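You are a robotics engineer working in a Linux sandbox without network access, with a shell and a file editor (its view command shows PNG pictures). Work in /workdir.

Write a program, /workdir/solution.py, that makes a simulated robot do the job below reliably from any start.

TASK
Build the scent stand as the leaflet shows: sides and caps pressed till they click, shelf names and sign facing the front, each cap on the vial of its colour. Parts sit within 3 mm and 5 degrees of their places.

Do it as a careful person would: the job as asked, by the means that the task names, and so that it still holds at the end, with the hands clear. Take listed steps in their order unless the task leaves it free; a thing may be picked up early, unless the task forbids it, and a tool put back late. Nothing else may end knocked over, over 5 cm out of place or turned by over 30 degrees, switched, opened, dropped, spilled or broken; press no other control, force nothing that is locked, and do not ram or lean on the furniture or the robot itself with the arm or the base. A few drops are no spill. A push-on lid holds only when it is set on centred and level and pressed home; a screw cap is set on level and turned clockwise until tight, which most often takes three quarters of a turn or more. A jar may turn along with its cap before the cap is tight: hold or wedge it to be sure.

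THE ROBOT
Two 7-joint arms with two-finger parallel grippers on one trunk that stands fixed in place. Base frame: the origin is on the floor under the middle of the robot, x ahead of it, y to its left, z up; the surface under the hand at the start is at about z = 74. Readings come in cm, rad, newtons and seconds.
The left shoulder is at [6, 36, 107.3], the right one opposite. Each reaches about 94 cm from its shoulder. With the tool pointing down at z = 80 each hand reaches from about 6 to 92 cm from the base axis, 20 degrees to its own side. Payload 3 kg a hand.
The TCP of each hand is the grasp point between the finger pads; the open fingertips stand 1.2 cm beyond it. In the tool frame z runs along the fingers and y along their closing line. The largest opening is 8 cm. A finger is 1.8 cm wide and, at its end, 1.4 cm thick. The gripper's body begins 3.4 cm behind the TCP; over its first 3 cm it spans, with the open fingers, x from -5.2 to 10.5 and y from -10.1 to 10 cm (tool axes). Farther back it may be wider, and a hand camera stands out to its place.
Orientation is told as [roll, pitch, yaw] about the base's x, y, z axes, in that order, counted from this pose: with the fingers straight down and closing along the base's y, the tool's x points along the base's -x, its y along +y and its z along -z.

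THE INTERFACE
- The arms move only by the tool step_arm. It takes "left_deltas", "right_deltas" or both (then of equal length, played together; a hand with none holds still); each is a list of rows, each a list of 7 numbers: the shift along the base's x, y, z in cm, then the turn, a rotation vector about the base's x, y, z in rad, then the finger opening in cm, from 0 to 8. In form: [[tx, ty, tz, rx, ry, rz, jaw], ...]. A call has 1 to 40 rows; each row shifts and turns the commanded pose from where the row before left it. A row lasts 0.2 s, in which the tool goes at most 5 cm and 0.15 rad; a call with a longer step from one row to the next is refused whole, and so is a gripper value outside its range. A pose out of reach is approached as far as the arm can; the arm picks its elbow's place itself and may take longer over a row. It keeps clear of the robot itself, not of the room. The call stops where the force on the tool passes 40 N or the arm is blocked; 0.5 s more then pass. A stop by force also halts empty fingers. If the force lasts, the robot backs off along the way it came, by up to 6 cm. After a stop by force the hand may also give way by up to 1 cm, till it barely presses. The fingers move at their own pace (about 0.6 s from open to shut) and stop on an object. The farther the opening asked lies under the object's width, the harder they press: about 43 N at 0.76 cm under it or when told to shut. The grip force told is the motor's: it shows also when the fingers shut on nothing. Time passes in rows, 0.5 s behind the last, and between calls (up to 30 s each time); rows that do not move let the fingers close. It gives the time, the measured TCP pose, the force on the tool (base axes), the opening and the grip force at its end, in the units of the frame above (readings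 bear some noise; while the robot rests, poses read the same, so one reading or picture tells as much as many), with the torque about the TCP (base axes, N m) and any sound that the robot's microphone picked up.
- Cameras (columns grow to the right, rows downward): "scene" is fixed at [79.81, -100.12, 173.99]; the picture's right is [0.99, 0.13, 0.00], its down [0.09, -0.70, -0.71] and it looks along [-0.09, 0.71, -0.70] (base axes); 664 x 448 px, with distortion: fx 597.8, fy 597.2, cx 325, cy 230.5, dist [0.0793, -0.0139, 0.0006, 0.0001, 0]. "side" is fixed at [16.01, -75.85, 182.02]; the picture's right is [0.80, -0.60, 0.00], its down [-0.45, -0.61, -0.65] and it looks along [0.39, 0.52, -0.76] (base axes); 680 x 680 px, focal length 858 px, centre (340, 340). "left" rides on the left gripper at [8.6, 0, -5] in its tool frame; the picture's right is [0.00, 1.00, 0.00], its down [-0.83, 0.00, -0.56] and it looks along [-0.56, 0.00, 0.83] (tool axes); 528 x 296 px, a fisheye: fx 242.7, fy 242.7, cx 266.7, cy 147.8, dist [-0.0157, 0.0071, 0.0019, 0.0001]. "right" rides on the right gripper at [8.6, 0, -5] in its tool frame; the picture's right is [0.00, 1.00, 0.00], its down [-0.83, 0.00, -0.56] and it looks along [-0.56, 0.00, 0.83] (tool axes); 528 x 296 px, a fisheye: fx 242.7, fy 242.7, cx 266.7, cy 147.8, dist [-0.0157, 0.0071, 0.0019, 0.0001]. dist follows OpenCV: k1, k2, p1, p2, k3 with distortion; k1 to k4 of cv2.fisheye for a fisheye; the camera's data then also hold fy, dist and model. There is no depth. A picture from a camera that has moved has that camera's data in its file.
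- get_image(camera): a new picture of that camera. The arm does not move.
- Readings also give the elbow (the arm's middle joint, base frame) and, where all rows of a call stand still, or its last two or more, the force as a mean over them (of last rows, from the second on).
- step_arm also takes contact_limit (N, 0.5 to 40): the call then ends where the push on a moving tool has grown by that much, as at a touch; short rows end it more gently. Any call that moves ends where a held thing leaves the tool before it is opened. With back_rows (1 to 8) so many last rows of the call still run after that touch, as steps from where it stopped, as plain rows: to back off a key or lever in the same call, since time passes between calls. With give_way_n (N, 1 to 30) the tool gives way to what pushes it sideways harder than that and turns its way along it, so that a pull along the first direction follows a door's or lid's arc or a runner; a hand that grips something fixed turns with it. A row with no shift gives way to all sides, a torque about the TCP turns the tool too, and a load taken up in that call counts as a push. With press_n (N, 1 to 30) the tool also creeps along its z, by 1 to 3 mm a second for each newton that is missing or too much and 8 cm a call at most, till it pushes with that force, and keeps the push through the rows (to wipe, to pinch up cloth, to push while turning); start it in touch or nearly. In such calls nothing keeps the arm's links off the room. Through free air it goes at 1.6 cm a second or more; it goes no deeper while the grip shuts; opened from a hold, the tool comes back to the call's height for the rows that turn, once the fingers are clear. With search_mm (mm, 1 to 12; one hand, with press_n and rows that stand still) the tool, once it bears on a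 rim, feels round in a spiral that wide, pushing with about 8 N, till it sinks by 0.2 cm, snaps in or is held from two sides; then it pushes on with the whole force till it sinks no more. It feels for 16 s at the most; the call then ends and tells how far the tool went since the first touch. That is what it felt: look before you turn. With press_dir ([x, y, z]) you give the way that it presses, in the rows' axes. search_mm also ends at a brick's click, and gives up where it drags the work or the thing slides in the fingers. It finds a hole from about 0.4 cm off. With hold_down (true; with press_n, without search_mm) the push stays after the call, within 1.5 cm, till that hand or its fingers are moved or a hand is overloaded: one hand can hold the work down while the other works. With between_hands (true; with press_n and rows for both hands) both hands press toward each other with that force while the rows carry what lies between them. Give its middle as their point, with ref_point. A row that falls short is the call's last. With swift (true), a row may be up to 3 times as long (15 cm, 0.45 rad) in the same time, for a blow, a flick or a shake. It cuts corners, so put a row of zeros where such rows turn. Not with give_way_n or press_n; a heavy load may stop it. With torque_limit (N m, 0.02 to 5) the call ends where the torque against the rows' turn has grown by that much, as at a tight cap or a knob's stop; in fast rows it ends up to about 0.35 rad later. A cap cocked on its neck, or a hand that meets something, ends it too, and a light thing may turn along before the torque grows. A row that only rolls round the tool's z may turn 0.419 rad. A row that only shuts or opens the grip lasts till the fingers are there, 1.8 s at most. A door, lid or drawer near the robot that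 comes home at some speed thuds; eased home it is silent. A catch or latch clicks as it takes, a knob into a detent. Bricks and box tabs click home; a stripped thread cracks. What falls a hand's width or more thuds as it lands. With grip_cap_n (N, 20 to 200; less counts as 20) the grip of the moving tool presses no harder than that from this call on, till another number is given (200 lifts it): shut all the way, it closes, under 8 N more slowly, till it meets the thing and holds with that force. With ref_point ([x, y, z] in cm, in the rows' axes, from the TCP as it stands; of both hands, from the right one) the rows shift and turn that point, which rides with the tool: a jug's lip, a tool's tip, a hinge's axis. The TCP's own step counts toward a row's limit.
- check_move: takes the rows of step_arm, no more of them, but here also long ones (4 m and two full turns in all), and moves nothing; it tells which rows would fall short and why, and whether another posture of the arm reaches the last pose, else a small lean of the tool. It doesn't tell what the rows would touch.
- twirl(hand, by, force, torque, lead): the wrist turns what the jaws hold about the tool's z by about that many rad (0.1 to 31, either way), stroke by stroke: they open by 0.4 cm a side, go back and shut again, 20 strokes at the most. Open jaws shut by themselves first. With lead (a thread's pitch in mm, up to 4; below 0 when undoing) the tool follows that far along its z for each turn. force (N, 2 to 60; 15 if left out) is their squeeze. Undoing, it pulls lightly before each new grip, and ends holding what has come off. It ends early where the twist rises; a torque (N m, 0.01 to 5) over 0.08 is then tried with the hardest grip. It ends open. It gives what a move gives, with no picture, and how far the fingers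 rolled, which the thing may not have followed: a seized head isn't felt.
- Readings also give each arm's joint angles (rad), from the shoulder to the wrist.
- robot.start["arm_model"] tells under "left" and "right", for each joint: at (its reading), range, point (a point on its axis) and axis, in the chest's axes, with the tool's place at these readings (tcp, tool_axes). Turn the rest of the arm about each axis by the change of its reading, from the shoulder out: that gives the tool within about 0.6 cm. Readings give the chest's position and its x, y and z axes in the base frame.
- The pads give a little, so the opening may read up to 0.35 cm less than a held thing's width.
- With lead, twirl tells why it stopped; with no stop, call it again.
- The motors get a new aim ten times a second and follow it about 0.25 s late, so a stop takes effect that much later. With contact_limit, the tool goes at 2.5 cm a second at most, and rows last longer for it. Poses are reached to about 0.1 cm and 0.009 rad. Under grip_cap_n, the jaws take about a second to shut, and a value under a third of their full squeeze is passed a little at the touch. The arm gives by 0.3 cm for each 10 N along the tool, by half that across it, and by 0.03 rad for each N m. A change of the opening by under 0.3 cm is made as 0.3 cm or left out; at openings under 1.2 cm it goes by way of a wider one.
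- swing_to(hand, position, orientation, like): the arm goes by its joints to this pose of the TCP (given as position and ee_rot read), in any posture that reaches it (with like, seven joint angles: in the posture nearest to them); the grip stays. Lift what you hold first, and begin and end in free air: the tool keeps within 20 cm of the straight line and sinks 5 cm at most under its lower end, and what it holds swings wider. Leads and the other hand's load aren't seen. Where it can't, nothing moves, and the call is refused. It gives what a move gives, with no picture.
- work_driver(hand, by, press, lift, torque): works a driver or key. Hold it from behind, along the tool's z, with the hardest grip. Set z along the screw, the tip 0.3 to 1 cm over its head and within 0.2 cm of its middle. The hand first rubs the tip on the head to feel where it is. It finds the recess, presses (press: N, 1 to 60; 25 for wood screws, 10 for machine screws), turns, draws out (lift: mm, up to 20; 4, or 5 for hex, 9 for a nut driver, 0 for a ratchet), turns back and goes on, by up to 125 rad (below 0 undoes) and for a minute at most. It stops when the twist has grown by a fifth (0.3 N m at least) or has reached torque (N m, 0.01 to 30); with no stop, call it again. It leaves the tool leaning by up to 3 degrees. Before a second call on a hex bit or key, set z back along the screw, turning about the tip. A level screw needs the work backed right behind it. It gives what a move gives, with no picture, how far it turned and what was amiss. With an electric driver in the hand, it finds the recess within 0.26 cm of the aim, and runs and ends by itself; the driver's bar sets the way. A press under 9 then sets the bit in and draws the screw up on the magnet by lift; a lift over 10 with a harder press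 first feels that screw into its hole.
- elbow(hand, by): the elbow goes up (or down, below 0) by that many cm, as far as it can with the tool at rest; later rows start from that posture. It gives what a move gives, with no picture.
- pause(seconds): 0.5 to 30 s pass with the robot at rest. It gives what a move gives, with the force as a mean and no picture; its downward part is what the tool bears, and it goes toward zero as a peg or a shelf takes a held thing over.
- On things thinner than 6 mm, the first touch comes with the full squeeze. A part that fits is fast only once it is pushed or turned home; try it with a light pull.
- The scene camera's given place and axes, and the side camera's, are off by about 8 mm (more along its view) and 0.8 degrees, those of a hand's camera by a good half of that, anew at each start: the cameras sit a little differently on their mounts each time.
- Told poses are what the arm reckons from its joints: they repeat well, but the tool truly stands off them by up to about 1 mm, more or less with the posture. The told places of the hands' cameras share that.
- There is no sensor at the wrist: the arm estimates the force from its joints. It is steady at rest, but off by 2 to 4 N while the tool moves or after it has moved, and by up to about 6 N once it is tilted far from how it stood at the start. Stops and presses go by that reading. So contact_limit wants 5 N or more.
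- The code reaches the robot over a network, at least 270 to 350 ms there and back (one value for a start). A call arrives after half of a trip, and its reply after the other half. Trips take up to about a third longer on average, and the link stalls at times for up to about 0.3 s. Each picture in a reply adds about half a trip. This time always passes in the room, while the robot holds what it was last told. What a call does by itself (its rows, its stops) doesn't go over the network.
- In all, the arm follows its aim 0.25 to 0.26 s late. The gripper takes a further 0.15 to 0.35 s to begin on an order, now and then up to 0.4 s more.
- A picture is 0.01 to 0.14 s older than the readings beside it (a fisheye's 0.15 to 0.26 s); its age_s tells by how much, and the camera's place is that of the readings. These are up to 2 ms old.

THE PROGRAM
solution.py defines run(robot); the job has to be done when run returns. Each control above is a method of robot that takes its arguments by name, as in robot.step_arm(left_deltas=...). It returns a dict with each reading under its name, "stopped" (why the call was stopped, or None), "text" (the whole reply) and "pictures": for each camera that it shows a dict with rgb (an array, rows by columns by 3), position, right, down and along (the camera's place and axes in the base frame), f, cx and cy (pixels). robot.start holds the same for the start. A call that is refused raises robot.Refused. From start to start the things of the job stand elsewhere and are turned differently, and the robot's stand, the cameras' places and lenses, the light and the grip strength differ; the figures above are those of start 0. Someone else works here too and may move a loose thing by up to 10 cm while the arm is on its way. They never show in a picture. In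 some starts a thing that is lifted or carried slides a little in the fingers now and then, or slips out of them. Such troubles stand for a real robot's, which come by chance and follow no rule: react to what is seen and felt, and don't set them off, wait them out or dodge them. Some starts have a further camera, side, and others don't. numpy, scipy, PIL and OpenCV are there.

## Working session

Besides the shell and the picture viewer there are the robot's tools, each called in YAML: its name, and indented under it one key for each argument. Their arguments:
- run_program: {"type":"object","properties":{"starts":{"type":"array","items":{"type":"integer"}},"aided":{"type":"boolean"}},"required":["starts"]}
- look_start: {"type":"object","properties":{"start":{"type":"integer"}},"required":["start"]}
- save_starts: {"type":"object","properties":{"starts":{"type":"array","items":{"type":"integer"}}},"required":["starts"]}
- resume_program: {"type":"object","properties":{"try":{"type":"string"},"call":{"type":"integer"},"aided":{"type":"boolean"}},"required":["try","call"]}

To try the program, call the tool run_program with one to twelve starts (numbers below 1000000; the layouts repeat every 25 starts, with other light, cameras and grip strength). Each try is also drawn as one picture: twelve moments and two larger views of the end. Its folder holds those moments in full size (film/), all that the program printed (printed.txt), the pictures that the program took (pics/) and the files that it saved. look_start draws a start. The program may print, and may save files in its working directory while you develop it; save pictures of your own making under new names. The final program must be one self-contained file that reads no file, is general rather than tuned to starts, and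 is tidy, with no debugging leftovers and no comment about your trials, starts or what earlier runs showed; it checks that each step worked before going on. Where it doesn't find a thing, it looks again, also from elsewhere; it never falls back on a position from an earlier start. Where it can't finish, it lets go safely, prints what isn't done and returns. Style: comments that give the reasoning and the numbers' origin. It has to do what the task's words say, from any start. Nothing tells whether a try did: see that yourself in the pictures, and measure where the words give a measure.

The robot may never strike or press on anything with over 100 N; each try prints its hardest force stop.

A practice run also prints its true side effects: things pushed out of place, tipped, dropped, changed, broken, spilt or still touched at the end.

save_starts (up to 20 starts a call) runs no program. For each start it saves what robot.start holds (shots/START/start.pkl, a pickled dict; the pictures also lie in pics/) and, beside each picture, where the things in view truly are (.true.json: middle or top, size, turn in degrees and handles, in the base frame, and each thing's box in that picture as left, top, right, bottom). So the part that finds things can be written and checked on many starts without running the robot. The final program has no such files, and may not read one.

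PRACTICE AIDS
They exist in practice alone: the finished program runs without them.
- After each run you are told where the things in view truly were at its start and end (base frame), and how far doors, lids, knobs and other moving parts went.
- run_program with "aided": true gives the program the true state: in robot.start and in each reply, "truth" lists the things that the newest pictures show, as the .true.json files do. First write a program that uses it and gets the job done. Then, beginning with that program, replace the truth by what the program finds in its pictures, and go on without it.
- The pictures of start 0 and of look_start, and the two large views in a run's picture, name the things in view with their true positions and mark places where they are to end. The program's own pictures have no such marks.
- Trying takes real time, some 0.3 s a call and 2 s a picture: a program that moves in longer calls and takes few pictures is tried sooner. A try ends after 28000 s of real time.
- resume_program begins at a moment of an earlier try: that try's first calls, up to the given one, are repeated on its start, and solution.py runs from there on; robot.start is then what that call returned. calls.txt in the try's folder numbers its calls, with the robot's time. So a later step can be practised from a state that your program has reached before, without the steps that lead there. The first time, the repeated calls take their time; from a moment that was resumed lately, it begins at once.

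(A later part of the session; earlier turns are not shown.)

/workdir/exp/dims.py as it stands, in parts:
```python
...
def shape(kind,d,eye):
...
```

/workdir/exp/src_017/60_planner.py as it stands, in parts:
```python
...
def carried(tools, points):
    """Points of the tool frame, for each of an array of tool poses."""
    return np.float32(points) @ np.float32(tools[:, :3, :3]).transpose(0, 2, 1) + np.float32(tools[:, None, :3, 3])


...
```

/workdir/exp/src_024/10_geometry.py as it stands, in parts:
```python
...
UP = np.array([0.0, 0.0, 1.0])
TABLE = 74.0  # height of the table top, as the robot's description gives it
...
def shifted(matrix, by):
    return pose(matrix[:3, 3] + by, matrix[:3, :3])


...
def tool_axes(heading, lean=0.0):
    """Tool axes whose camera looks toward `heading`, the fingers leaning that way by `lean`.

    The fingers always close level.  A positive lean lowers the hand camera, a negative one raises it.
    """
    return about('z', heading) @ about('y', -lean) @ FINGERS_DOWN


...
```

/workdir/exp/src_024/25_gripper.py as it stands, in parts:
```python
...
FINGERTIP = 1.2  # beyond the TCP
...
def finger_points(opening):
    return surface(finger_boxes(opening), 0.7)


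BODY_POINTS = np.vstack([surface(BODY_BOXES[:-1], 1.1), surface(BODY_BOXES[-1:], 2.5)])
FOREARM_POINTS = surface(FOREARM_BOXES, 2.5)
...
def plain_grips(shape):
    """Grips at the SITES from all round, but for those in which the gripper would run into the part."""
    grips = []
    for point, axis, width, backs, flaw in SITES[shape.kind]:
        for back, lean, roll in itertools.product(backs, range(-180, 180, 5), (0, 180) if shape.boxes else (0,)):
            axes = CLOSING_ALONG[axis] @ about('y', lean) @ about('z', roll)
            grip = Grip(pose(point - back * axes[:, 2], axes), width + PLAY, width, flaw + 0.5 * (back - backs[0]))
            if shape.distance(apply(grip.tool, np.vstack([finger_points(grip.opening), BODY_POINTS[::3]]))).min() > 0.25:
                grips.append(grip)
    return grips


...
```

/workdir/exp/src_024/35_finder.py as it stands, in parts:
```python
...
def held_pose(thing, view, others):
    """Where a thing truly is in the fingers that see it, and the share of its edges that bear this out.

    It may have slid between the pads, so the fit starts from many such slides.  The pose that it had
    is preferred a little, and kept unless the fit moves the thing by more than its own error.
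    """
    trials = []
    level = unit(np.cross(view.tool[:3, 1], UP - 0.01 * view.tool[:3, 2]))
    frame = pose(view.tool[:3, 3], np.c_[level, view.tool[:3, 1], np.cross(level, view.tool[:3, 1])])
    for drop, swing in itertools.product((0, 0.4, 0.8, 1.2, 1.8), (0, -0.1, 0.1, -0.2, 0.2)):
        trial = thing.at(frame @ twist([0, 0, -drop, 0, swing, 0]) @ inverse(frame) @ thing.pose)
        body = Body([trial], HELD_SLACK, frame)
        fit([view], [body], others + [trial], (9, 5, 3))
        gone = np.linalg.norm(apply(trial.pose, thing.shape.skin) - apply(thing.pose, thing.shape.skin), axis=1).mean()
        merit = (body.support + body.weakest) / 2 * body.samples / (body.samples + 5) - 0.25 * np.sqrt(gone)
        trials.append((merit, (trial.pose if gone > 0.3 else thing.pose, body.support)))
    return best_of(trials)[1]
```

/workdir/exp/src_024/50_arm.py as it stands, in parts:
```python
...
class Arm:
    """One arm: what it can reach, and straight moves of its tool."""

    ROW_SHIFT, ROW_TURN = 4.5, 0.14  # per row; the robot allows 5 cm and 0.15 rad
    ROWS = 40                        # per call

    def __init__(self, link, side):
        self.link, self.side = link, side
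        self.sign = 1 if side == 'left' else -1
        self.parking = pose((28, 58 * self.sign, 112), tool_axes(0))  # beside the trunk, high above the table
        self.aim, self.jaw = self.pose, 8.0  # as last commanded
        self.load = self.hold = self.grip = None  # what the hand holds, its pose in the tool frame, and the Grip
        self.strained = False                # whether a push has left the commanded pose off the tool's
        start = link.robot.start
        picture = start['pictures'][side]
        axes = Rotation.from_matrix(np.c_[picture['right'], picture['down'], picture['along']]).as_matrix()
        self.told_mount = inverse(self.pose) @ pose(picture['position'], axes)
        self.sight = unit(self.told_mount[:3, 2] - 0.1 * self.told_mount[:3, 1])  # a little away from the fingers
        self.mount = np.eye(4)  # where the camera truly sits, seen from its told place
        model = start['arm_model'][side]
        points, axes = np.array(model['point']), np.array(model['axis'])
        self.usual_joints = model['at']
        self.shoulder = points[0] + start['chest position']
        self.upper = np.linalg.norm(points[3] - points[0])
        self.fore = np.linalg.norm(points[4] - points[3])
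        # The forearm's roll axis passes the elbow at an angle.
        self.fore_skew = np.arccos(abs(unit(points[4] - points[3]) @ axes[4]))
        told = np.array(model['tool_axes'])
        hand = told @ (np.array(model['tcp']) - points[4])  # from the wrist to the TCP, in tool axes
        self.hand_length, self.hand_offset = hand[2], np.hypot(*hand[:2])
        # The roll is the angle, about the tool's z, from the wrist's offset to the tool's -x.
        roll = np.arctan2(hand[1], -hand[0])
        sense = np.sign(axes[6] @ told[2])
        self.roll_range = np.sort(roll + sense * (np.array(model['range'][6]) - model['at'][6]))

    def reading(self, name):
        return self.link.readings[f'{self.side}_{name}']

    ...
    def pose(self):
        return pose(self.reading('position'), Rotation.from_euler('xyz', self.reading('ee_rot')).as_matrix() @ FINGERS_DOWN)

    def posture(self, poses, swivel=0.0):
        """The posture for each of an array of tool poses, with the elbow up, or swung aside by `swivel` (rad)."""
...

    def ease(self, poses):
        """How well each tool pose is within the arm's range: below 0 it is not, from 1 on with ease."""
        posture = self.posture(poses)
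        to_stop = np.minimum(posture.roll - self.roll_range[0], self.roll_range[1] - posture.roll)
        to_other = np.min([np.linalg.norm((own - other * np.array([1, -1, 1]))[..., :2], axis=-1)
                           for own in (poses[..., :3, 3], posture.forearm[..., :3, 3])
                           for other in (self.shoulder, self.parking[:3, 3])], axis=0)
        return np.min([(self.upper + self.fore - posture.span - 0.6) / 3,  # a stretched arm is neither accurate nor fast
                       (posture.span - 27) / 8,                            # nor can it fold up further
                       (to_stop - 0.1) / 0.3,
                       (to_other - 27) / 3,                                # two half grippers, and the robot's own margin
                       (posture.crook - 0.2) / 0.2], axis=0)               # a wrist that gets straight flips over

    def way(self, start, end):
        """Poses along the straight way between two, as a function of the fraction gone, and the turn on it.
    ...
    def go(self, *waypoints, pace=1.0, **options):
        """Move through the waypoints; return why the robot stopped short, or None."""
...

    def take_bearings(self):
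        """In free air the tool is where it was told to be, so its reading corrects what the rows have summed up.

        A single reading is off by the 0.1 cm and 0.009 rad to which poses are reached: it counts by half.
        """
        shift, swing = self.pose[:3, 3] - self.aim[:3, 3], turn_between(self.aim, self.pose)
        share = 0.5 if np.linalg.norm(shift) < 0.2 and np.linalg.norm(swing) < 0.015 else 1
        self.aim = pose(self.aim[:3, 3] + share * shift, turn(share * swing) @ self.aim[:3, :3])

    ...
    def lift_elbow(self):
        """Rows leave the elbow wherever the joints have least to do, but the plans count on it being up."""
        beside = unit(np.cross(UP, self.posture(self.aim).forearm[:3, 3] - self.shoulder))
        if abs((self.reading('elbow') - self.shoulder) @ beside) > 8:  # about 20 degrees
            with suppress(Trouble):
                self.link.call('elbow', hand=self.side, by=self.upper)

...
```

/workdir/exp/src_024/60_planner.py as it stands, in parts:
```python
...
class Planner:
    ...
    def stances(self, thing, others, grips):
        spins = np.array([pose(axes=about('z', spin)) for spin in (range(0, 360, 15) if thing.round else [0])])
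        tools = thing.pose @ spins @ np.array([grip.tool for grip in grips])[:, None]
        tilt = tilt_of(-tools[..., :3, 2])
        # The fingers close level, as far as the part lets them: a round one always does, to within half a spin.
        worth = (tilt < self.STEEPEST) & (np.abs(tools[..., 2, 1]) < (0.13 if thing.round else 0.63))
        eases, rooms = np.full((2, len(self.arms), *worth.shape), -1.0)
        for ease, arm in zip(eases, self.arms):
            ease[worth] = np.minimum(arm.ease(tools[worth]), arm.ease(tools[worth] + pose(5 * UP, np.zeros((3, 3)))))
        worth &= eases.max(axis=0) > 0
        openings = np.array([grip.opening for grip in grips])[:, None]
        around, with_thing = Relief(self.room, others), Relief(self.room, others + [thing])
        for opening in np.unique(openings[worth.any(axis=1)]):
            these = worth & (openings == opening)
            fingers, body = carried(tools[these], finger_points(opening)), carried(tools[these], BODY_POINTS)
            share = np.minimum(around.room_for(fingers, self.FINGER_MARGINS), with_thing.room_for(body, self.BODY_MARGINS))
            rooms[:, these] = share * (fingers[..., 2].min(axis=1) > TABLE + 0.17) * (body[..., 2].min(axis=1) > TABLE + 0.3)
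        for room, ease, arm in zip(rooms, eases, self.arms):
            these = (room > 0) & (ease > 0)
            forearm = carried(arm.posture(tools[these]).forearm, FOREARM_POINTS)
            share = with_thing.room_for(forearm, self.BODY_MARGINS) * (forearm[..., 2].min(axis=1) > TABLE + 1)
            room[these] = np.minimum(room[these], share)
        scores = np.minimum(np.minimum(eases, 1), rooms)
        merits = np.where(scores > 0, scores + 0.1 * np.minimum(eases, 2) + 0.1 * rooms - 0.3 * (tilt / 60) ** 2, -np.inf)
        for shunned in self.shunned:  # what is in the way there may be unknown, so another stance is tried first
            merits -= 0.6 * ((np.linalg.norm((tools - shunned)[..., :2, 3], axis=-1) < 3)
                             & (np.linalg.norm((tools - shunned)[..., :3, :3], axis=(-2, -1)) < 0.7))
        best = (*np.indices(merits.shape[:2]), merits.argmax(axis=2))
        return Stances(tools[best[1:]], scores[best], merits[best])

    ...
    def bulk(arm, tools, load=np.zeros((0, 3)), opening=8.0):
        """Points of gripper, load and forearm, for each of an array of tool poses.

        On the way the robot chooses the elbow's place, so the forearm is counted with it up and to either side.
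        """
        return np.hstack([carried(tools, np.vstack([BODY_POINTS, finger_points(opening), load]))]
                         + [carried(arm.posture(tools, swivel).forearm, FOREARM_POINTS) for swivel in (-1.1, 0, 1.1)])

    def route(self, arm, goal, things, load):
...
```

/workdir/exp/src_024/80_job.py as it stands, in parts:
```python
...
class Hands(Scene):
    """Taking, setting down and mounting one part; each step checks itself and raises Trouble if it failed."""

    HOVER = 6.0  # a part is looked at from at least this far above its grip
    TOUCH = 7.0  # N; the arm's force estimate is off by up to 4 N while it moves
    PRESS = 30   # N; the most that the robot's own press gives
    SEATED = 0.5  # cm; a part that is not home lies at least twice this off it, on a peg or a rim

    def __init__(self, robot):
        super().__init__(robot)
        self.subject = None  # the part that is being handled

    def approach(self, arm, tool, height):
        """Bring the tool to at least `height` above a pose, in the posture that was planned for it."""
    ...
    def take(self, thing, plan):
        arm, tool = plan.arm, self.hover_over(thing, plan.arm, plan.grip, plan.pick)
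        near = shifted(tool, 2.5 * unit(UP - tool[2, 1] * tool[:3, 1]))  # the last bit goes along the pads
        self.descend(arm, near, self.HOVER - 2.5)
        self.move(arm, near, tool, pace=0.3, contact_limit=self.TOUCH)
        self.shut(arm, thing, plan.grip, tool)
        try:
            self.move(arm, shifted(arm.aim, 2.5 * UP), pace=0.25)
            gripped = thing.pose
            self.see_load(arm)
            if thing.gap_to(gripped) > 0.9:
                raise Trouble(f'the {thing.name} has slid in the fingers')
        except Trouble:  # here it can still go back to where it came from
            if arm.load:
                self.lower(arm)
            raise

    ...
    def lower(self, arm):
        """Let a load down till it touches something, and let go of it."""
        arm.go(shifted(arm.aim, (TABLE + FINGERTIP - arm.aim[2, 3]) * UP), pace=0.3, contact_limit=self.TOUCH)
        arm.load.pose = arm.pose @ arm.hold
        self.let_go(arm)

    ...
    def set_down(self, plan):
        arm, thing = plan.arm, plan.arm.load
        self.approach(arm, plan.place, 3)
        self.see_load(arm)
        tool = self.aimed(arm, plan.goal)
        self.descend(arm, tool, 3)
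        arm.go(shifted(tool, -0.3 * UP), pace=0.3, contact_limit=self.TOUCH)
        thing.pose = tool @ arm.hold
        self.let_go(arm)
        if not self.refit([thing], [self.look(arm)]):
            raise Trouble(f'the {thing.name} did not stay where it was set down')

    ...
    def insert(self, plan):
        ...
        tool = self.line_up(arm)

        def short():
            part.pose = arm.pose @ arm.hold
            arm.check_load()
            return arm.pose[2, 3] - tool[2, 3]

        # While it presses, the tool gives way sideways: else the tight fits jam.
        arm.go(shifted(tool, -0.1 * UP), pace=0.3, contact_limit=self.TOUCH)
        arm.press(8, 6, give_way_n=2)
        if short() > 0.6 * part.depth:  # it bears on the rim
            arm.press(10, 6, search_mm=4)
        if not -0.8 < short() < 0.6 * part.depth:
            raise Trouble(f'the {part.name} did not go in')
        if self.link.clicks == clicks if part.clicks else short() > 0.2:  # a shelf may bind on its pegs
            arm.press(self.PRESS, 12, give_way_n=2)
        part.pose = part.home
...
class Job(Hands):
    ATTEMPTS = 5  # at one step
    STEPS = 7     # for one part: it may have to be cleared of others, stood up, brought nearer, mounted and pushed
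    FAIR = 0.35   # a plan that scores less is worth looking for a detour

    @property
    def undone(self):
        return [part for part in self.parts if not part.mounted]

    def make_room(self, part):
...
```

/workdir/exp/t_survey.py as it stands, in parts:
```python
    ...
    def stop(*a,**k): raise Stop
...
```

```bash
cd /workdir && (python -m exp.t_plan $(seq 0 2 24) > /tmp/p0a.txt 2>&1 & python -m exp.t_plan $(seq 1 2 23) > /tmp/p0b.txt 2>&1; wait); python - <<'E'
from exp.sub import *
sub('25_gripper.py',"""        for back, lean, roll in itertools.product(backs, range(-180, 180, 5), (0, 180) if shape.boxes else (0,)):
""","""        rolls = (0, 180) if shape.boxes or axis == 'z' else (0,)  # across a round part, its own spin gives the other
        for back, lean, roll in itertools.product(backs, range(-180, 180, 5), rolls):
""")
sub('50_arm.py',"""        self.parking = pose((28, 58 * self.sign, 112), tool_axes(0))  # beside the trunk, high above the table
""","""        # High above the table and beyond the other hand's reach.  Nearer the trunk the upper arm would lean
        # back, and coming forward from there the shoulder may wind up against its stop.
        self.parking = pose((58, 68 * self.sign, 112), tool_axes(0))
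""")
sub('35_finder.py',"""    for drop, swing in itertools.product((0, 0.4, 0.8, 1.2, 1.8), (0, -0.1, 0.1, -0.2, 0.2)):
""","""    swings = (0,) if thing.kind == 'cap' else (0, -0.1, 0.1, -0.2, 0.2)  # a cap is held by its middle
    for drop, swing in itertools.product((0, 0.4, 0.8, 1.2, 1.8), swings):
""")
sub('50_arm.py','''    def take_bearings(self):
''','''    def feel(self, goal):
        """Move till the tool touches something.  At 1.3 cm/s the jolt of a hard touch stays well under 40 N."""
        self.go(goal, pace=0.06, contact_limit=self.TOUCH)

    def take_bearings(self):
''')
sub('50_arm.py','''    ROWS = 40                        # per call
''','''    ROWS = 40                        # per call
    TOUCH = 7.0                      # N; the force estimate is off by up to 4 N while the arm moves
''')
sub('80_job.py','''    TOUCH = 7.0  # N; the arm's force estimate is off by up to 4 N while it moves
''','')
sub('80_job.py','''        arm.go(shifted(arm.aim, (TABLE + FINGERTIP - arm.aim[2, 3]) * UP), pace=0.3, contact_limit=self.TOUCH)
''','''        arm.feel(shifted(arm.aim, (TABLE + FINGERTIP - arm.aim[2, 3]) * UP))
''')
sub('80_job.py','''        arm.go(shifted(tool, -0.3 * UP), pace=0.3, contact_limit=self.TOUCH)
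''','''        arm.feel(shifted(tool, -0.3 * UP))
''')
s=open('/workdir/src/80_job.py').read()
s=s.replace("arm.go(shifted(tool, -0.1 * UP), pace=0.3, contact_limit=self.TOUCH)","arm.feel(shifted(tool, -0.1 * UP))").replace("self.TOUCH","Arm.TOUCH").replace("ATTEMPTS = 5  # at one step","ATTEMPTS = 8  # at one step")
open('/workdir/src/80_job.py','w').write(s)
sub('60_planner.py','''            forearm = carried(arm.posture(tools[these]).forearm, FOREARM_POINTS)
''','''            forearm = arm.forearm_points(tools[these], arm.SWAY)
''')
sub('60_planner.py','''        """Points of gripper, load and forearm, for each of an array of tool poses.

        On the way the robot chooses the elbow's place, so the forearm is counted with it up and to either side.
        """
        return np.hstack([carried(tools, np.vstack([BODY_POINTS, finger_points(opening), load]))]
                         + [carried(arm.posture(tools, swivel).forearm, FOREARM_POINTS) for swivel in (-1.1, 0, 1.1)])
''','''        """Points of gripper, load and forearm, for each of an array of tool poses on the way."""
        return np.hstack([carried(tools, np.vstack([BODY_POINTS, finger_points(opening), load])),
                          arm.forearm_points(tools, arm.STRAY)])
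''')
sub('50_arm.py','''    def ease(self, poses):
''','''    def forearm_points(self, poses, swivel):
        """Points of the forearm for each of an array of tool poses, with the elbow up and to either side."""
        return np.hstack([carried(self.posture(poses, aside).forearm, FOREARM_POINTS) for aside in (-swivel, 0, swivel)])

    def ease(self, poses):
''')
sub('50_arm.py','''    TOUCH = 7.0                      # N''','''    STRAY, SWAY = 1.1, 0.25          # rad; how far aside the elbow may get on a long way, and once it was lifted
    TOUCH = 7.0                      # N''')
sub('50_arm.py','''        if abs((self.reading('elbow') - self.shoulder) @ beside) > 8:  # about 20 degrees
''','''        if abs((self.reading('elbow') - self.shoulder) @ beside) > 5:  # cm; at a usual span, this is the SWAY
''')
E
./build.sh;  (python -m exp.t_plan $(seq 0 2 24) > /tmp/p1a.txt 2>&1 & python -m exp.t_plan $(seq 1 2 23) > /tmp/p1b.txt 2>&1; wait); sort -n /tmp/p0?.txt | sed 's/ | [0-9]*s$//' > /tmp/p0.txt; sort -n /tmp/p1?.txt | sed 's/ | [0-9]*s$//' > /tmp/p1.txt; diff /tmp/p0.txt /tmp/p1.txt | grep '^[<>]' | sort -k2,2n -s | sed 's/ | /|/g'
```

```text
2251 solution.py
UNDEFINED {'choice', 'uniform', 'default_rng', 'gumbel'}
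long lines [459, 857, 1201, 1415, 1461, 2070]
< 1|-88|early pishe 0.10>0.60 0.54|early sisig 0.00>1.00 0.80|lesid:l1.00f0.45|risid:l0.42f0.00|pishe:r1.00f0.31|crshe:0.27 via 0.64 f0.4
> 1|-88|early pishe 0.00>0.60 0.54|early sisig 0.00>1.00 0.80|lesid:l1.00f0.45|risid:l0.42f0.00|pishe:r1.00f0.31|crshe:0.27 via 0.64 f0.4
< 6|-13|lesid:l1.00f0.70|risid:l1.00f0.70|pishe:l1.00f0.31|crshe:l1.00f0.24
> 6|-13|lesid:l1.00f0.70|risid:l1.00f0.70|pishe:l1.00f0.31|crshe:l0.80f0.34
< 9|-93|lesid:l1.00f0.70|risid:l1.00f0.70|pishe:r0.35f0.00|crshe:None via 0.97 f0.6|sisig:None via 0.60 f0.9
> 9|-93|lesid:l1.00f0.70|risid:l1.00f0.70|pishe:r0.49f0.31|crshe:None via 0.97 f0.6|sisig:None via 0.60 f0.9
< 14|-92|lesid:l1.00f0.70|risid:l0.80f0.70|pishe:0.13 via 0.20 f0.3|crshe:0.20 via 0.80 f0.4|sisig:r0.40
> 14|-92|lesid:l1.00f0.70|risid:l0.80f0.70|pishe:0.11 via 0.20 f0.3|crshe:0.20 via 0.80 f0.4|sisig:r0.40
< 19|-89|early sisig 0.00>1.00 0.98|lesid:l1.00f0.45|brshe:l1.00f0.30|pishe:0.20 via 0.60 f1.3|crshe:l0.60f0.35
> 19|-89|early sisig 0.00>1.00 0.98|lesid:l1.00f0.45|brshe:l1.00f0.30|pishe:None via 0.60 f1.3|crshe:l0.60f0.35
< 23|-85|early pishe 0.40>1.00 0.88|early sisig 0.00>1.00 0.95|lesid:l1.00f0.70|risid:l0.80f0.45|pishe:l1.00f0.31|crshe:0.20 via 0.80 f0.4
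> 23|-85|early pishe 0.20>1.00 0.88|early sisig 0.00>1.00 0.95|lesid:l1.00f0.70|risid:l0.80f0.45|pishe:l1.00f0.31|crshe:0.20 via 0.80 f0.4
```

```bash
cd /workdir && ls && wc -l src/*.py && cat build.sh && ls faults.txt script.py resume.txt 2>&1
```

```text
__pycache__
build.sh
exp
lg.sh
mont.py
pics
resume.txt
runs
shots
solution.py
src
start0
sumry.sh
truth.py
up.py
v
   111 src/10_geometry.py
   292 src/20_parts.py
   103 src/25_gripper.py
   268 src/30_sight.py
   259 src/35_finder.py
   236 src/50_arm.py
   284 src/60_planner.py
   224 src/70_scene.py
   346 src/80_job.py
  2123 total
#!/bin/sh
cd /workdir; if [ "$1" = final ]; then cat src/*.py > solution.py; else cat src/*.py exp/trace.py > solution.py; fi; python -m py_compile solution.py && wc -l solution.py; python exp/lint.py
ls: cannot access 'faults.txt': No such file or directory
ls: cannot access 'script.py': No such file or directory
resume.txt
```

```bash
cd /workdir && cat src/10_geometry.py src/20_parts.py src/25_gripper.py
```

```text
import copy
import itertools
from collections import Counter, namedtuple
from contextlib import suppress
from functools import cache, cached_property

import cv2
import numpy as np
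from scipy import ndimage
from scipy.spatial import cKDTree
from scipy.spatial.transform import Rotation

# ---------------------------------------------------------------------------
# Poses: 4 x 4 matrices, lengths in cm
# ---------------------------------------------------------------------------

UP = np.array([0.0, 0.0, 1.0])
TABLE = 74.0  # height of the table top, as the robot's description gives it
FINGERS_DOWN = np.diag([-1.0, 1.0, -1.0])  # tool axes at roll = pitch = yaw = 0


def pose(place=(0, 0, 0), axes=np.eye(3)):
    matrix = np.eye(4)
    matrix[:3, :3], matrix[:3, 3] = axes, place
    return matrix


def inverse(matrix):
    return pose(-matrix[:3, 3] @ matrix[:3, :3], matrix[:3, :3].T)


def apply(matrix, points):
    return np.asarray(points) @ matrix[:3, :3].T + matrix[:3, 3]


def shifted(matrix, by):
    return pose(matrix[:3, 3] + by, matrix[:3, :3])


def backed(tool, by):
    """A tool's pose, drawn back along its fingers."""
    return shifted(tool, -by * tool[:3, 2])


def turn(vector):
    """Rotation matrix of a rotation vector (rad)."""
    return cv2.Rodrigues(np.asarray(vector, float))[0]


def turn_between(start, end):
    """Rotation vector, in the base's axes, that takes one pose's axes to another's."""
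    return Rotation.from_matrix(end[:3, :3] @ start[:3, :3].T).as_rotvec()


def about(axis, degrees):
    return turn(np.eye(3)['xyz'.index(axis)] * np.radians(degrees))


def heading_of(vector):
    return np.degrees(np.arctan2(vector[1], vector[0]))


def swing_between(start, end):
    """Rotation vector of the least turn that takes one direction to another."""
    axis = np.cross(start, end)
    return unit(axis) * np.arctan2(np.linalg.norm(axis), start @ end)


def tilt_of(directions):
    """Degrees from straight up."""
    return np.degrees(np.arccos(np.clip(directions[..., 2], -1, 1)))


def carried(frames, points):
    """Points given in a frame, for each of an array of frames."""
    return np.float32(points) @ np.float32(frames[:, :3, :3]).transpose(0, 2, 1) + np.float32(frames[:, None, :3, 3])


def unit(vectors):
    return vectors / (np.linalg.norm(vectors, axis=-1, keepdims=True) + 1e-12)


def tool_axes(heading, lean=0.0):
    """Tool axes whose camera looks toward `heading`, the fingers leaning that way by `lean`.

    The fingers always close level.  A positive lean lowers the hand camera, a negative one raises it.
    """
    return about('z', heading) @ about('y', -lean) @ FINGERS_DOWN


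def best_of(options):
    """Of pairs of a merit and something, the best; (0, None) if there is none."""
    return max(options, key=lambda option: option[0], default=(0, None))


def spaced(low, high, step):
    """Evenly spaced numbers from low to high, ends included, at most `step` apart."""
    return np.linspace(low, high, max(2, int(np.ceil((high - low) / step - 1e-9)) + 1))


def lattice(low, high, step):
    """Evenly spaced points that fill a box; it may be flat."""
    return np.array(list(itertools.product(*(spaced(a, b, step) if b > a else [a] for a, b in zip(low, high)))))


def box_distance(points, low, high):
    """Signed distance of points from a box that lies along the axes."""
    excess = np.maximum(np.asarray(low) - points, points - np.asarray(high))
    return np.linalg.norm(np.maximum(excess, 0), axis=-1) + np.minimum(excess.max(axis=-1), 0)


# ---------------------------------------------------------------------------
# The kit: shapes of its parts and what the leaflet asks for
# ---------------------------------------------------------------------------

# What tells a part's front from its back: on the face with this normal, the points `ink` differ from
# the points `blank`, in the direction `colour` of (log red/green, log blue/green, log brightness).
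Mark = namedtuple('Mark', 'normal ink blank colour')
BRIGHTER = np.array([0.0, 0.0, 1.0])


class Shape:
    """A part in its own frame: solids (to hide and to hit things), visible edges and coloured skin."""

    EDGE_STEP = 0.4  # spacing of edge samples: about 3 px from the usual viewing distance
    SKIN_STEP = 0.6  # spacing of skin samples: finer than the thinnest piece of the gripper

    def __init__(self, kind, tone):
        self.kind, self.tone = kind, tone
        self.mark = None  # only where the outline does not show the front
        self.boxes, self.rods, self.hulls, self.edges, self.faces = [], [], [], [], []

    def line(self, start, end):
        start, end = np.array(start, float), np.array(end, float)
        length = np.linalg.norm(end - start)
        inset = min(0.3, 0.3 * length)  # corners are rounded and blurred
        along = spaced(inset, length - inset, self.EDGE_STEP)[:, None]
        self.edges.append((start + along * unit(end - start), unit(end - start) + 0 * along))

    def loop(self, corners):
        for start, end in zip(corners, corners[1:] + corners[:1]):
            self.line(start, end)

    def rectangle(self, x, half_x, half_y, z):
        self.loop([(x + i * half_x, j * half_y, z) for i, j in ((-1, -1), (1, -1), (1, 1), (-1, 1))])

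    def ring(self, x, y, radius, z):
        angle = np.linspace(0, 2 * np.pi, max(12, int(20 * radius)), endpoint=False)
        cos, sin = np.cos(angle), np.sin(angle)
        self.edges.append((np.c_[x + radius * cos, y + radius * sin, z + 0 * cos], np.c_[-sin, cos, 0 * cos]))

    def block(self, half_x, half_y, height):
        """A box that stands on z = 0, with all its edges."""
        self.box((-half_x, -half_y, 0), (half_x, half_y, height))
        self.rectangle(0, half_x, half_y, 0)
        self.rectangle(0, half_x, half_y, height)
        for x, y in itertools.product((-half_x, half_x), (-half_y, half_y)):
            self.line((x, y, 0), (x, y, height))

    def box(self, low, high):
        self.boxes.append((np.array(low, float), np.array(high, float)))
        self.hulls.append(np.array(list(itertools.product(*np.linspace(low, high, 3).T))))
        for axis, (sign, level) in itertools.product(range(3), ((-1, low), (1, high))):
            points = lattice(*(np.where(np.arange(3) == axis, level, end) for end in (low, high)), self.SKIN_STEP)
            self.faces.append((points, sign * np.eye(3)[axis] + 0 * points, None))

    def rod(self, x, y, radius, bottom, top, tone=None, top_tone=None):
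        """A cylinder along z; its outline depends on the view, so it has no fixed edges."""
        self.rods.append((x, y, radius, bottom, top))
        angle = np.linspace(0, 2 * np.pi, max(6, int(12 * radius)), endpoint=False)
        outward = np.c_[np.cos(angle), np.sin(angle), 0 * angle]
        self.hulls.append(np.vstack([(x, y, z) + radius * outward for z in (bottom, top)]))
        for z in spaced(bottom, top, self.SKIN_STEP):
            self.faces.append(((x, y, z) + radius * outward, outward, tone))
        disc = np.vstack([np.zeros((1, 3))] + [r * outward for r in spaced(0, radius, self.SKIN_STEP)[1:-1]])
        self.faces.append(((x, y, top) + disc, UP + 0 * disc, top_tone))
        self.faces.append(((x, y, bottom) + disc, 0 * disc - UP, top_tone))

    def finish(self):
        self.edge_points = np.vstack([points for points, _ in self.edges])
        self.edge_tangents = np.vstack([tangents for _, tangents in self.edges])
        self.edge_numbers = np.concatenate([[k] * len(points) for k, (points, _) in enumerate(self.edges)])
        skin = np.vstack([points for points, _, _ in self.faces])
        normals = np.vstack([normals for _, normals, _ in self.faces])
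        tones = np.concatenate([[tone or self.tone] * len(points) for points, _, tone in self.faces])
        outside = self.distance(skin + 0.05 * normals) > 0
        self.skin, self.normals, self.tones = skin[outside], normals[outside], tones[outside]
        self.low, self.high = self.skin.min(axis=0), self.skin.max(axis=0)
        self.middle = (self.low + self.high) / 2
        self.radius = np.linalg.norm(self.high - self.middle)
        return self

    def distance(self, points):
        """Signed distance of points from the solid."""
        distances = [box_distance(points, low, high) for low, high in self.boxes]
        for x, y, radius, bottom, top in self.rods:
            radial = np.stack([np.hypot(points[..., 0] - x, points[..., 1] - y), points[..., 2]], axis=-1)
            distances.append(box_distance(radial, (-radius, bottom), (radius, top)))
        return np.min(distances, axis=0)

    def outline(self, eye):
        """Edge samples seen from `eye` (in this frame): points, tangents and the number of each edge."""
        points, tangents, numbers = [self.edge_points], [self.edge_tangents], [self.edge_numbers]
        for k, (x, y, radius, bottom, top) in enumerate(self.rods):
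            toward = np.arctan2(eye[1] - y, eye[0] - x)
            spread = np.arccos(min(1.0, radius / (np.hypot(eye[0] - x, eye[1] - y) + 1e-9)))
            heights = spaced(bottom + 0.25, top - 0.25, self.EDGE_STEP)[:, None]
            for j, angle in enumerate((toward - spread, toward + spread)):
                points.append((x + radius * np.cos(angle), y + radius * np.sin(angle), 0) + heights * UP)
                tangents.append(UP + 0 * heights)
                numbers.append(np.full(len(heights), len(self.edges) + 2 * k + j))
        return np.vstack(points), np.vstack(tangents), np.concatenate(numbers)

    def hides(self, eye, points, shrink=0.03):
        """Which of the sight lines from `eye` to the points pass through the solid."""
        rays = points - eye + 1e-9
        hidden = np.zeros(len(points), bool)
        for low, high in self.boxes:
            first, second = (low + shrink - eye) / rays, (high - shrink - eye) / rays
            enter, leave = np.minimum(first, second).max(axis=1), np.maximum(first, second).min(axis=1)
            hidden |= np.maximum(enter, 0) < np.minimum(leave, 1)
        for x, y, radius, bottom, top in self.rods:
            offset = eye[:2] - (x, y)
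            square = (rays[:, :2] ** 2).sum(axis=1)
            nearest = -(rays[:, :2] @ offset) / square
            half = np.sqrt(np.maximum(nearest ** 2 - (offset @ offset - (radius - shrink) ** 2) / square, 0))
            first, second = (bottom + shrink - eye[2]) / rays[:, 2], (top - shrink - eye[2]) / rays[:, 2]
            enter = np.maximum(nearest - half, np.minimum(first, second))
            leave = np.minimum(nearest + half, np.maximum(first, second))
            hidden |= np.maximum(enter, 0) < np.minimum(leave, 1)
        return hidden


# Sizes of the kit in cm, measured on its parts.  Every part's frame has x to the right and y to the
# back, as seen from the stand's front, and its origin in the middle of the face that it stands on.
FRONT = np.array([0.0, -1.0, 0.0])
PLANK = 1.8            # thickness of the board and the shelves
SIDE_X = 8.5           # the slots, and so the sides and all pegs, stand this far from the middle
TENON = 1.0            # a side's tenon reaches this far into its slot
STEP_FRONTS = (-8.7, -3.5, 1.7, 6.9)  # three steps and the post
STEP_TOPS = (1.85, 4.85, 7.85, 13.6)
PEG_YS = (-6.1, -0.9, 4.3, 7.8)
PEG = 1.2              # height of a peg
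POCKET_X, POCKET_RADIUS, POCKET_DEPTH = 4.0, 1.6, 1.0
VIAL_HEIGHT = 5.9
CAP_HEIGHT = 1.8
CAP_OVERLAP = 1.35     # a cap that is home reaches this far down the neck
RACK_HEIGHT, RACK_SLOT_X = 1.6, 3.0

# The leaflet, from the lowest shelf in front to the highest: the shelf, its left vial, its right vial.
LEAFLET = (('brown', 'orange', 'blue'), ('pink', 'red', 'purple'), ('cream', 'yellow', 'green'))


def board_shape():
    shape = Shape('board', 'brown')
    shape.block(10.95, 9.45, PLANK)  # 22 x 19 less the bevel
    for x in (-SIDE_X, SIDE_X):
        shape.rectangle(x, 0.7, 4.12, PLANK)
    shape.loop([(-2.15, -5.95, PLANK), (2.15, -5.95, PLANK), (0, -8.4, PLANK)])  # the arrow at the front
    arrow = lattice((-0.7, -7.2, PLANK), (0.7, -6.4, PLANK), 0.2)
    shape.mark = Mark(UP, arrow, np.vstack([arrow + (x, 0, 0) for x in (-4, 4)]), BRIGHTER)
    return shape.finish()


def add_side(shape, x=0.0, z=0.0):
    """A stepped side with its shoulder at height z."""
    profile = [(STEP_FRONTS[0], z)]
    for front, back, height, peg_y in zip(STEP_FRONTS, STEP_FRONTS[1:] + (8.7,), STEP_TOPS, PEG_YS):
        top = z + height
        shape.box((x - 0.6, front, z), (x + 0.6, back, top))
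        shape.rod(x, peg_y, 0.37, top, top + PEG)
        shape.ring(x, peg_y, 0.37, top + PEG)
        profile += [(front, top), (back, top)]
    profile.append((8.7, z))
    shape.box((x - 0.6, -4, z - TENON), (x + 0.6, 4, z))
    for face in (x - 0.6, x + 0.6):
        shape.loop([(face, *corner) for corner in profile + [(4, z), (4, z - TENON), (-4, z - TENON), (-4, z)]])
    for corner in profile:
        shape.line((x - 0.6, *corner), (x + 0.6, *corner))


def side_shape():
    shape = Shape('side', 'beech')
    add_side(shape)
    return shape.finish()


def rack_shape(loaded=False):
    shape = Shape('rack', 'beech')
    shape.block(5.45, 6.0, RACK_HEIGHT)
    for x in (-RACK_SLOT_X, RACK_SLOT_X) if loaded else ():
        add_side(shape, x, RACK_HEIGHT)
    return shape.finish()


def shelf_shape(colour, left_scent, right_scent):
    shape = Shape('shelf', colour)
    shape.block(10.97, 2.39, PLANK)
    swatch = lattice((-8.8, -2.4, 0.7), (-7.6, -2.4, 1.1), 0.2)  # each name has its vial's colour beside it
    shape.mark = Mark(FRONT, swatch, swatch * (-1, 1, 1), unit(hue_of(left_scent) - hue_of(right_scent)))
    for sign in (-1, 1):
        shape.ring(sign * SIDE_X, 0, 0.43, PLANK)
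        shape.ring(sign * SIDE_X, 0, 0.43, 0)
        shape.ring(sign * POCKET_X, 0, POCKET_RADIUS, PLANK)
    return shape.finish()


def sign_shape():
    shape = Shape('sign', 'black')
    shape.block(10.96, 0.89, 4.2)
    # The title is shorter than the line under it, so these patches also tell if the sign is upside down.
    title, beside = (lattice((left, -0.9, 2.6), (right, -0.9, 3.2), 0.2) for left, right in ((-3.6, 3.6), (4.6, 7.4)))
    shape.mark = Mark(FRONT, title, np.vstack([beside, beside * (-1, 1, 1)]), BRIGHTER)
    return shape.finish()


def vial_shape(colour):
    shape = Shape('vial', colour)
    shape.rod(0, 0, 1.5, 0, 4.5, colour, 'glass')
    shape.rod(0, 0, 0.9, 4.5, VIAL_HEIGHT - 0.03, 'glass', 'cream')
    for z in (0.08, 0.48, 4.36):  # the bevelled foot, and the label's edges
        shape.ring(0, 0, 1.5, z)
    shape.ring(0, 0, 0.73, VIAL_HEIGHT)  # the white stopper
    return shape.finish()


def cap_shape(colour):
    shape = Shape('cap', colour)
    shape.rod(0, 0, 1.33, 0, CAP_HEIGHT - 0.08)  # the top's rim is bevelled
    shape.ring(0, 0, 1.3, CAP_HEIGHT - 0.06)
    shape.ring(0, 0, 1.33, 0.05)
    shape.ring(0, 0, 1.0, 0)
    circle = np.array([about('z', angle)[0] for angle in range(0, 360, 15)])
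    shape.mark = Mark(-UP, 0.7 * circle, 1.14 * circle, -BRIGHTER)  # the hollow is darker than its rim
    return shape.finish()


def resting(shape, axes):
    """The pose in which a shape, turned as by `axes`, settles on the table, with its middle over the origin."""
    down = -axes[2]
    face = np.sign(down) * (np.abs(down) == np.abs(down).max())
    if not shape.boxes and abs(down[2]) < 0.7:
        face = unit(down * (1, 1, 0))
    axes = turn(swing_between(axes @ face, -UP)) @ axes
    return pose(np.r_[-axes[:2] @ shape.middle, TABLE - (shape.skin @ axes[2]).min()], axes)


class Thing:
    """A part of the kit, with all that is known about where it is and where it belongs.

    It belongs at `seat`, in the frame of the first of its `bearers`, and slides into that by `depth`.
    """

    def __init__(self, name, shape, bearers=(), seat=(0, 0, 0), depth=0.0):
        self.name, self.shape, self.kind = name, shape, shape.kind
        self.bearers, self.seat, self.depth = list(bearers), pose(seat), depth
        self.round = not shape.boxes
        self.clicks = self.kind in ('side', 'cap')
        self.pose = None
        self.mounted = False
        self.pushes = 0  # how often it was pushed with the fingertips

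    @property
    def middle(self):
        return apply(self.pose, self.shape.middle)

    @property
    def upright(self):
        return tilt_of(self.pose[:3, 2]) < 8  # more than a fit is off by

    @property
    def home(self):
        bearer = self.bearers[0]
        return (bearer.pose if bearer.mounted else bearer.home) @ self.seat

    def gap_to(self, other_pose):
        """How far any point of it is from where another pose has it; a round thing may be spun."""
        points = self.shape.skin * ((0, 0, 1) if self.round else 1)
        return np.linalg.norm(apply(self.pose, points) - apply(other_pose, points), axis=1).max()

    def at(self, other_pose):
        """A stand-in for this thing at another pose, to plan with."""
        twin = copy.copy(self)
        twin.pose = other_pose
        return twin


def make_kit():
    """The board, and the other parts in the order of the leaflet's steps."""
    board = Thing('board', board_shape())
    board.mounted = True
    sides = [Thing(f'{hand} side', side_shape(), [board], (x, 0, PLANK), TENON)
             for hand, x in (('left', -SIDE_X), ('right', SIDE_X))]
    shelves, vials, caps = [], [], []
    for (colour, *scents), y, z in zip(LEAFLET, PEG_YS, STEP_TOPS):
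        shelves.append(Thing(f'{colour} shelf', shelf_shape(colour, *scents), [board] + sides, (0, y, PLANK + z), PEG))
        for scent, x in zip(scents, (-POCKET_X, POCKET_X)):
            vials.append(Thing(f'{scent} vial', vial_shape(scent), shelves[-1:], (x, 0, PLANK - POCKET_DEPTH), POCKET_DEPTH))
            caps.append(Thing(f'{scent} cap', cap_shape(scent), vials[-1:], (0, 0, VIAL_HEIGHT - CAP_OVERLAP), CAP_OVERLAP))
    sign = Thing('sign', sign_shape(), [board] + sides, (0, PEG_YS[-1], PLANK + STEP_TOPS[-1]), PEG)
    return board, sides + shelves + [sign] + vials + caps


# ---------------------------------------------------------------------------
# The gripper's shape (from the robot's description and its own pictures), and how it can hold each part
# ---------------------------------------------------------------------------

FINGERTIP = 1.2  # beyond the TCP


def finger_boxes(opening):
    """Both fingers, in the tool frame: the slim end, then the shank that thickens outward."""
    inner = opening / 2
    pieces = ((0.9, 1.4, -0.6, FINGERTIP), (1.0, 2.0, -1.5, -0.6), (1.1, 2.6, -3.4, -1.5))
    return [((-half_width, y, back), (half_width, y + thickness, front))
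            for half_width, thickness, back, front in pieces for y in (inner, -inner - thickness)]


BODY_BOXES = (((-2.2, -10.3, -6.0), (2.2, 10.3, -3.4)),    # the body widens toward the wrist
              ((-3.2, -10.3, -11.0), (3.2, 10.3, -6.0)),
              ((-5.4, -2.0, -8.6), (0, 2.0, -4.6)),        # the box on its back
              ((7.4, -1.5, -8.5), (11.4, 1.5, -4.9)),      # the camera
              ((0, -1.5, -10.5), (10.5, 1.5, -7.0)),       # the camera's stalk
              ((-4.6, -4.6, -24.0), (4.6, 4.6, -11.0)))    # flange and last link
# In the forearm's frame: the wrist's housing, the cheek that passes it on one side, and the forearm proper.
FOREARM_BOXES = (((-5, -5, -5), (5, 3, 5)), ((-22, 3, -5), (5, 13, 5)), ((-36, -5.5, -5.5), (-18, 5.5, 5.5)))


def surface(boxes, step):
    """Points on the faces of boxes."""
    grids = [lattice(low, high, step) for low, high in boxes]
    return np.vstack([grid[box_distance(grid, *box) > -1e-6] for grid, box in zip(grids, boxes)])


@cache
def finger_points(opening):
    return surface(finger_boxes(opening), 0.7)


BODY_POINTS = np.vstack([surface(BODY_BOXES[:-1], 1.1), surface(BODY_BOXES[-1:], 2.5)])
FOREARM_POINTS = surface(FOREARM_BOXES, 2.5)

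# The tool's pose in the part's frame; the opening to come in with; the part's width there; and
# how good a grip it is, 0 being the best.
Grip = namedtuple('Grip', 'tool opening width flaw')
PLAY = 1.3  # the fingers come in opened this much wider than the part

# Where a part can be held: a point between the pads, the part's axis along which they close, its width there,
# how far beyond the TCP that point may lie (the fingertips must stay off the table), and the flaw.
SITES = {
    # Best is the third step: it is over the tenon, so a press does not tip the side, and near the middle of
    # its weight.  The second step and the post leave the arm more freedom.  A fallen side is taken by its edges.
    'side': [((0, 2.7, 6.8), 'x', 1.2, (0,), 0), ((0, -2.4, 3.8), 'x', 1.2, (0,), 0.45), ((0, 7.8, 12.4), 'x', 1.2, (0,), 0.7),
             ((0, -2.4, 1.925), 'z', 5.85, (0.8, 1.1), 0.8), ((0, 7.8, 10.5), 'y', 1.8, (0.8, 1.1), 0.9)],
    'shelf': [((x, 0, 0.9), axis, width, backs, (x / 7) ** 2) for x in (-6.8, -3.4, 0, 3.4, 6.8)
              for axis, width, backs in (('y', 4.8, (0.55, 0.75, 0.95, 1.15)), ('z', 1.8, (0,))) if axis == 'y' or abs(x) != 3.4],
    'sign': [((x, 0, z), 'y', 1.8, (0,), 0.15 * (z - 2.4) + (x / 7) ** 2) for x in (-6, -3, 0, 3, 6) for z in (2.4, 3.0, 3.6)]
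            + [((x, 0, 2.1), 'z', 4.2, (0.55, 0.85), (x / 7) ** 2) for x in (-6, -3, 0, 3, 6)],
    'vial': [((0, 0, z), 'y', 3.0, (back,), 0.15 * abs(z - 3) + 0.4 * (z < 2)) for z, back in ((3, 0.2), (3.3, 0.3), (3.5, 0.5), (1.2, 0.2))]
            + [((0, 0, VIAL_HEIGHT / 2), 'z', VIAL_HEIGHT, (0.2,), 1.0)],
    'cap': [((0, 0, 0.9), 'y', 2.7, (0.5, 0.65, 0.8, 0.95), 0), ((0, 0, 0.9), 'z', CAP_HEIGHT, (0.2,), 1.0)]
           + [((0, 0, z), 'y', 2.7, (0.95,), 0.5) for z in (0.45, 1.35)]}
CLOSING_ALONG = {'x': tool_axes(90), 'y': tool_axes(0), 'z': about('x', 90) @ tool_axes(0)}


@cache
def plain_grips(shape):
    """Grips at the SITES from all round, but for those in which the gripper would run into the part."""
    grips = []
    for point, axis, width, backs, flaw in SITES[shape.kind]:
        rolls = (0, 180) if shape.boxes or axis == 'z' else (0,)  # across a round part, its own spin gives the other
        for back, lean, roll in itertools.product(backs, range(-180, 180, 5), rolls):
            axes = CLOSING_ALONG[axis] @ about('y', lean) @ about('z', roll)
            grip = Grip(pose(point - back * axes[:, 2], axes), width + PLAY, width, flaw + 0.5 * (back - backs[0]))
            if shape.distance(apply(grip.tool, np.vstack([finger_points(grip.opening), BODY_POINTS[::3]]))).min() > 0.25:
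                grips.append(grip)
    return grips


def pocket_grips(shape):
    """A shelf can be pinched from pocket to pocket, which needs no room beside it and lets the tool lean out
    to a far one; or, less firmly, from a pocket to the end."""
    wall = np.sqrt(POCKET_RADIUS ** 2 - 0.9 ** 2)  # where a finger's two corners meet a pocket's wall
    inner, outer, end = POCKET_X - wall, POCKET_X + wall, shape.high[0]
    pinches = [(0, 2 * inner, 0.3)] + [(sign * (outer + end) / 2, end - outer, 1.2) for sign in (-1, 1)]
    grips = []
    for (x, width, flaw), heading, lean in itertools.product(pinches, (90, -90), range(-32, 33, 4)):
        axes = tool_axes(heading, lean)
        corner = np.array([x, 0, PLANK - POCKET_DEPTH + 0.15])  # the fingers' lowest corner just clears the floor
        tcp = corner + (0.9 * abs(axes[2, 0]) - 0.45 * axes[2, 2]) * UP - (FINGERTIP - 0.45) * axes[:, 2]
        # Leaning by over 20 degrees, only a corner of each finger is in the pocket, and it may ride up the wall.
        grips.append(Grip(pose(tcp, axes), width + 1.2, width, flaw + (lean / 35) ** 2 + 0.5 * (abs(lean) > 20)))
    return grips


def grips_for(thing):
    return plain_grips(thing.shape) + (pocket_grips(thing.shape) if thing.kind == 'shelf' and thing.upright else [])


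def pushes_for(thing):
    """Shut fingertips on a cap's top, or on the peg that stands over the middle of a side's tenon."""
    point = np.array([0, PEG_YS[1], STEP_TOPS[1] + PEG]) if thing.kind == 'side' else CAP_HEIGHT * UP
    return [Grip(pose(point - FINGERTIP * axes[:, 2], axes), 0, 0, 0)
            for axes in (tool_axes(heading, lean) for heading in (0, 90, 180, 270) for lean in range(-20, 21, 5))]
```

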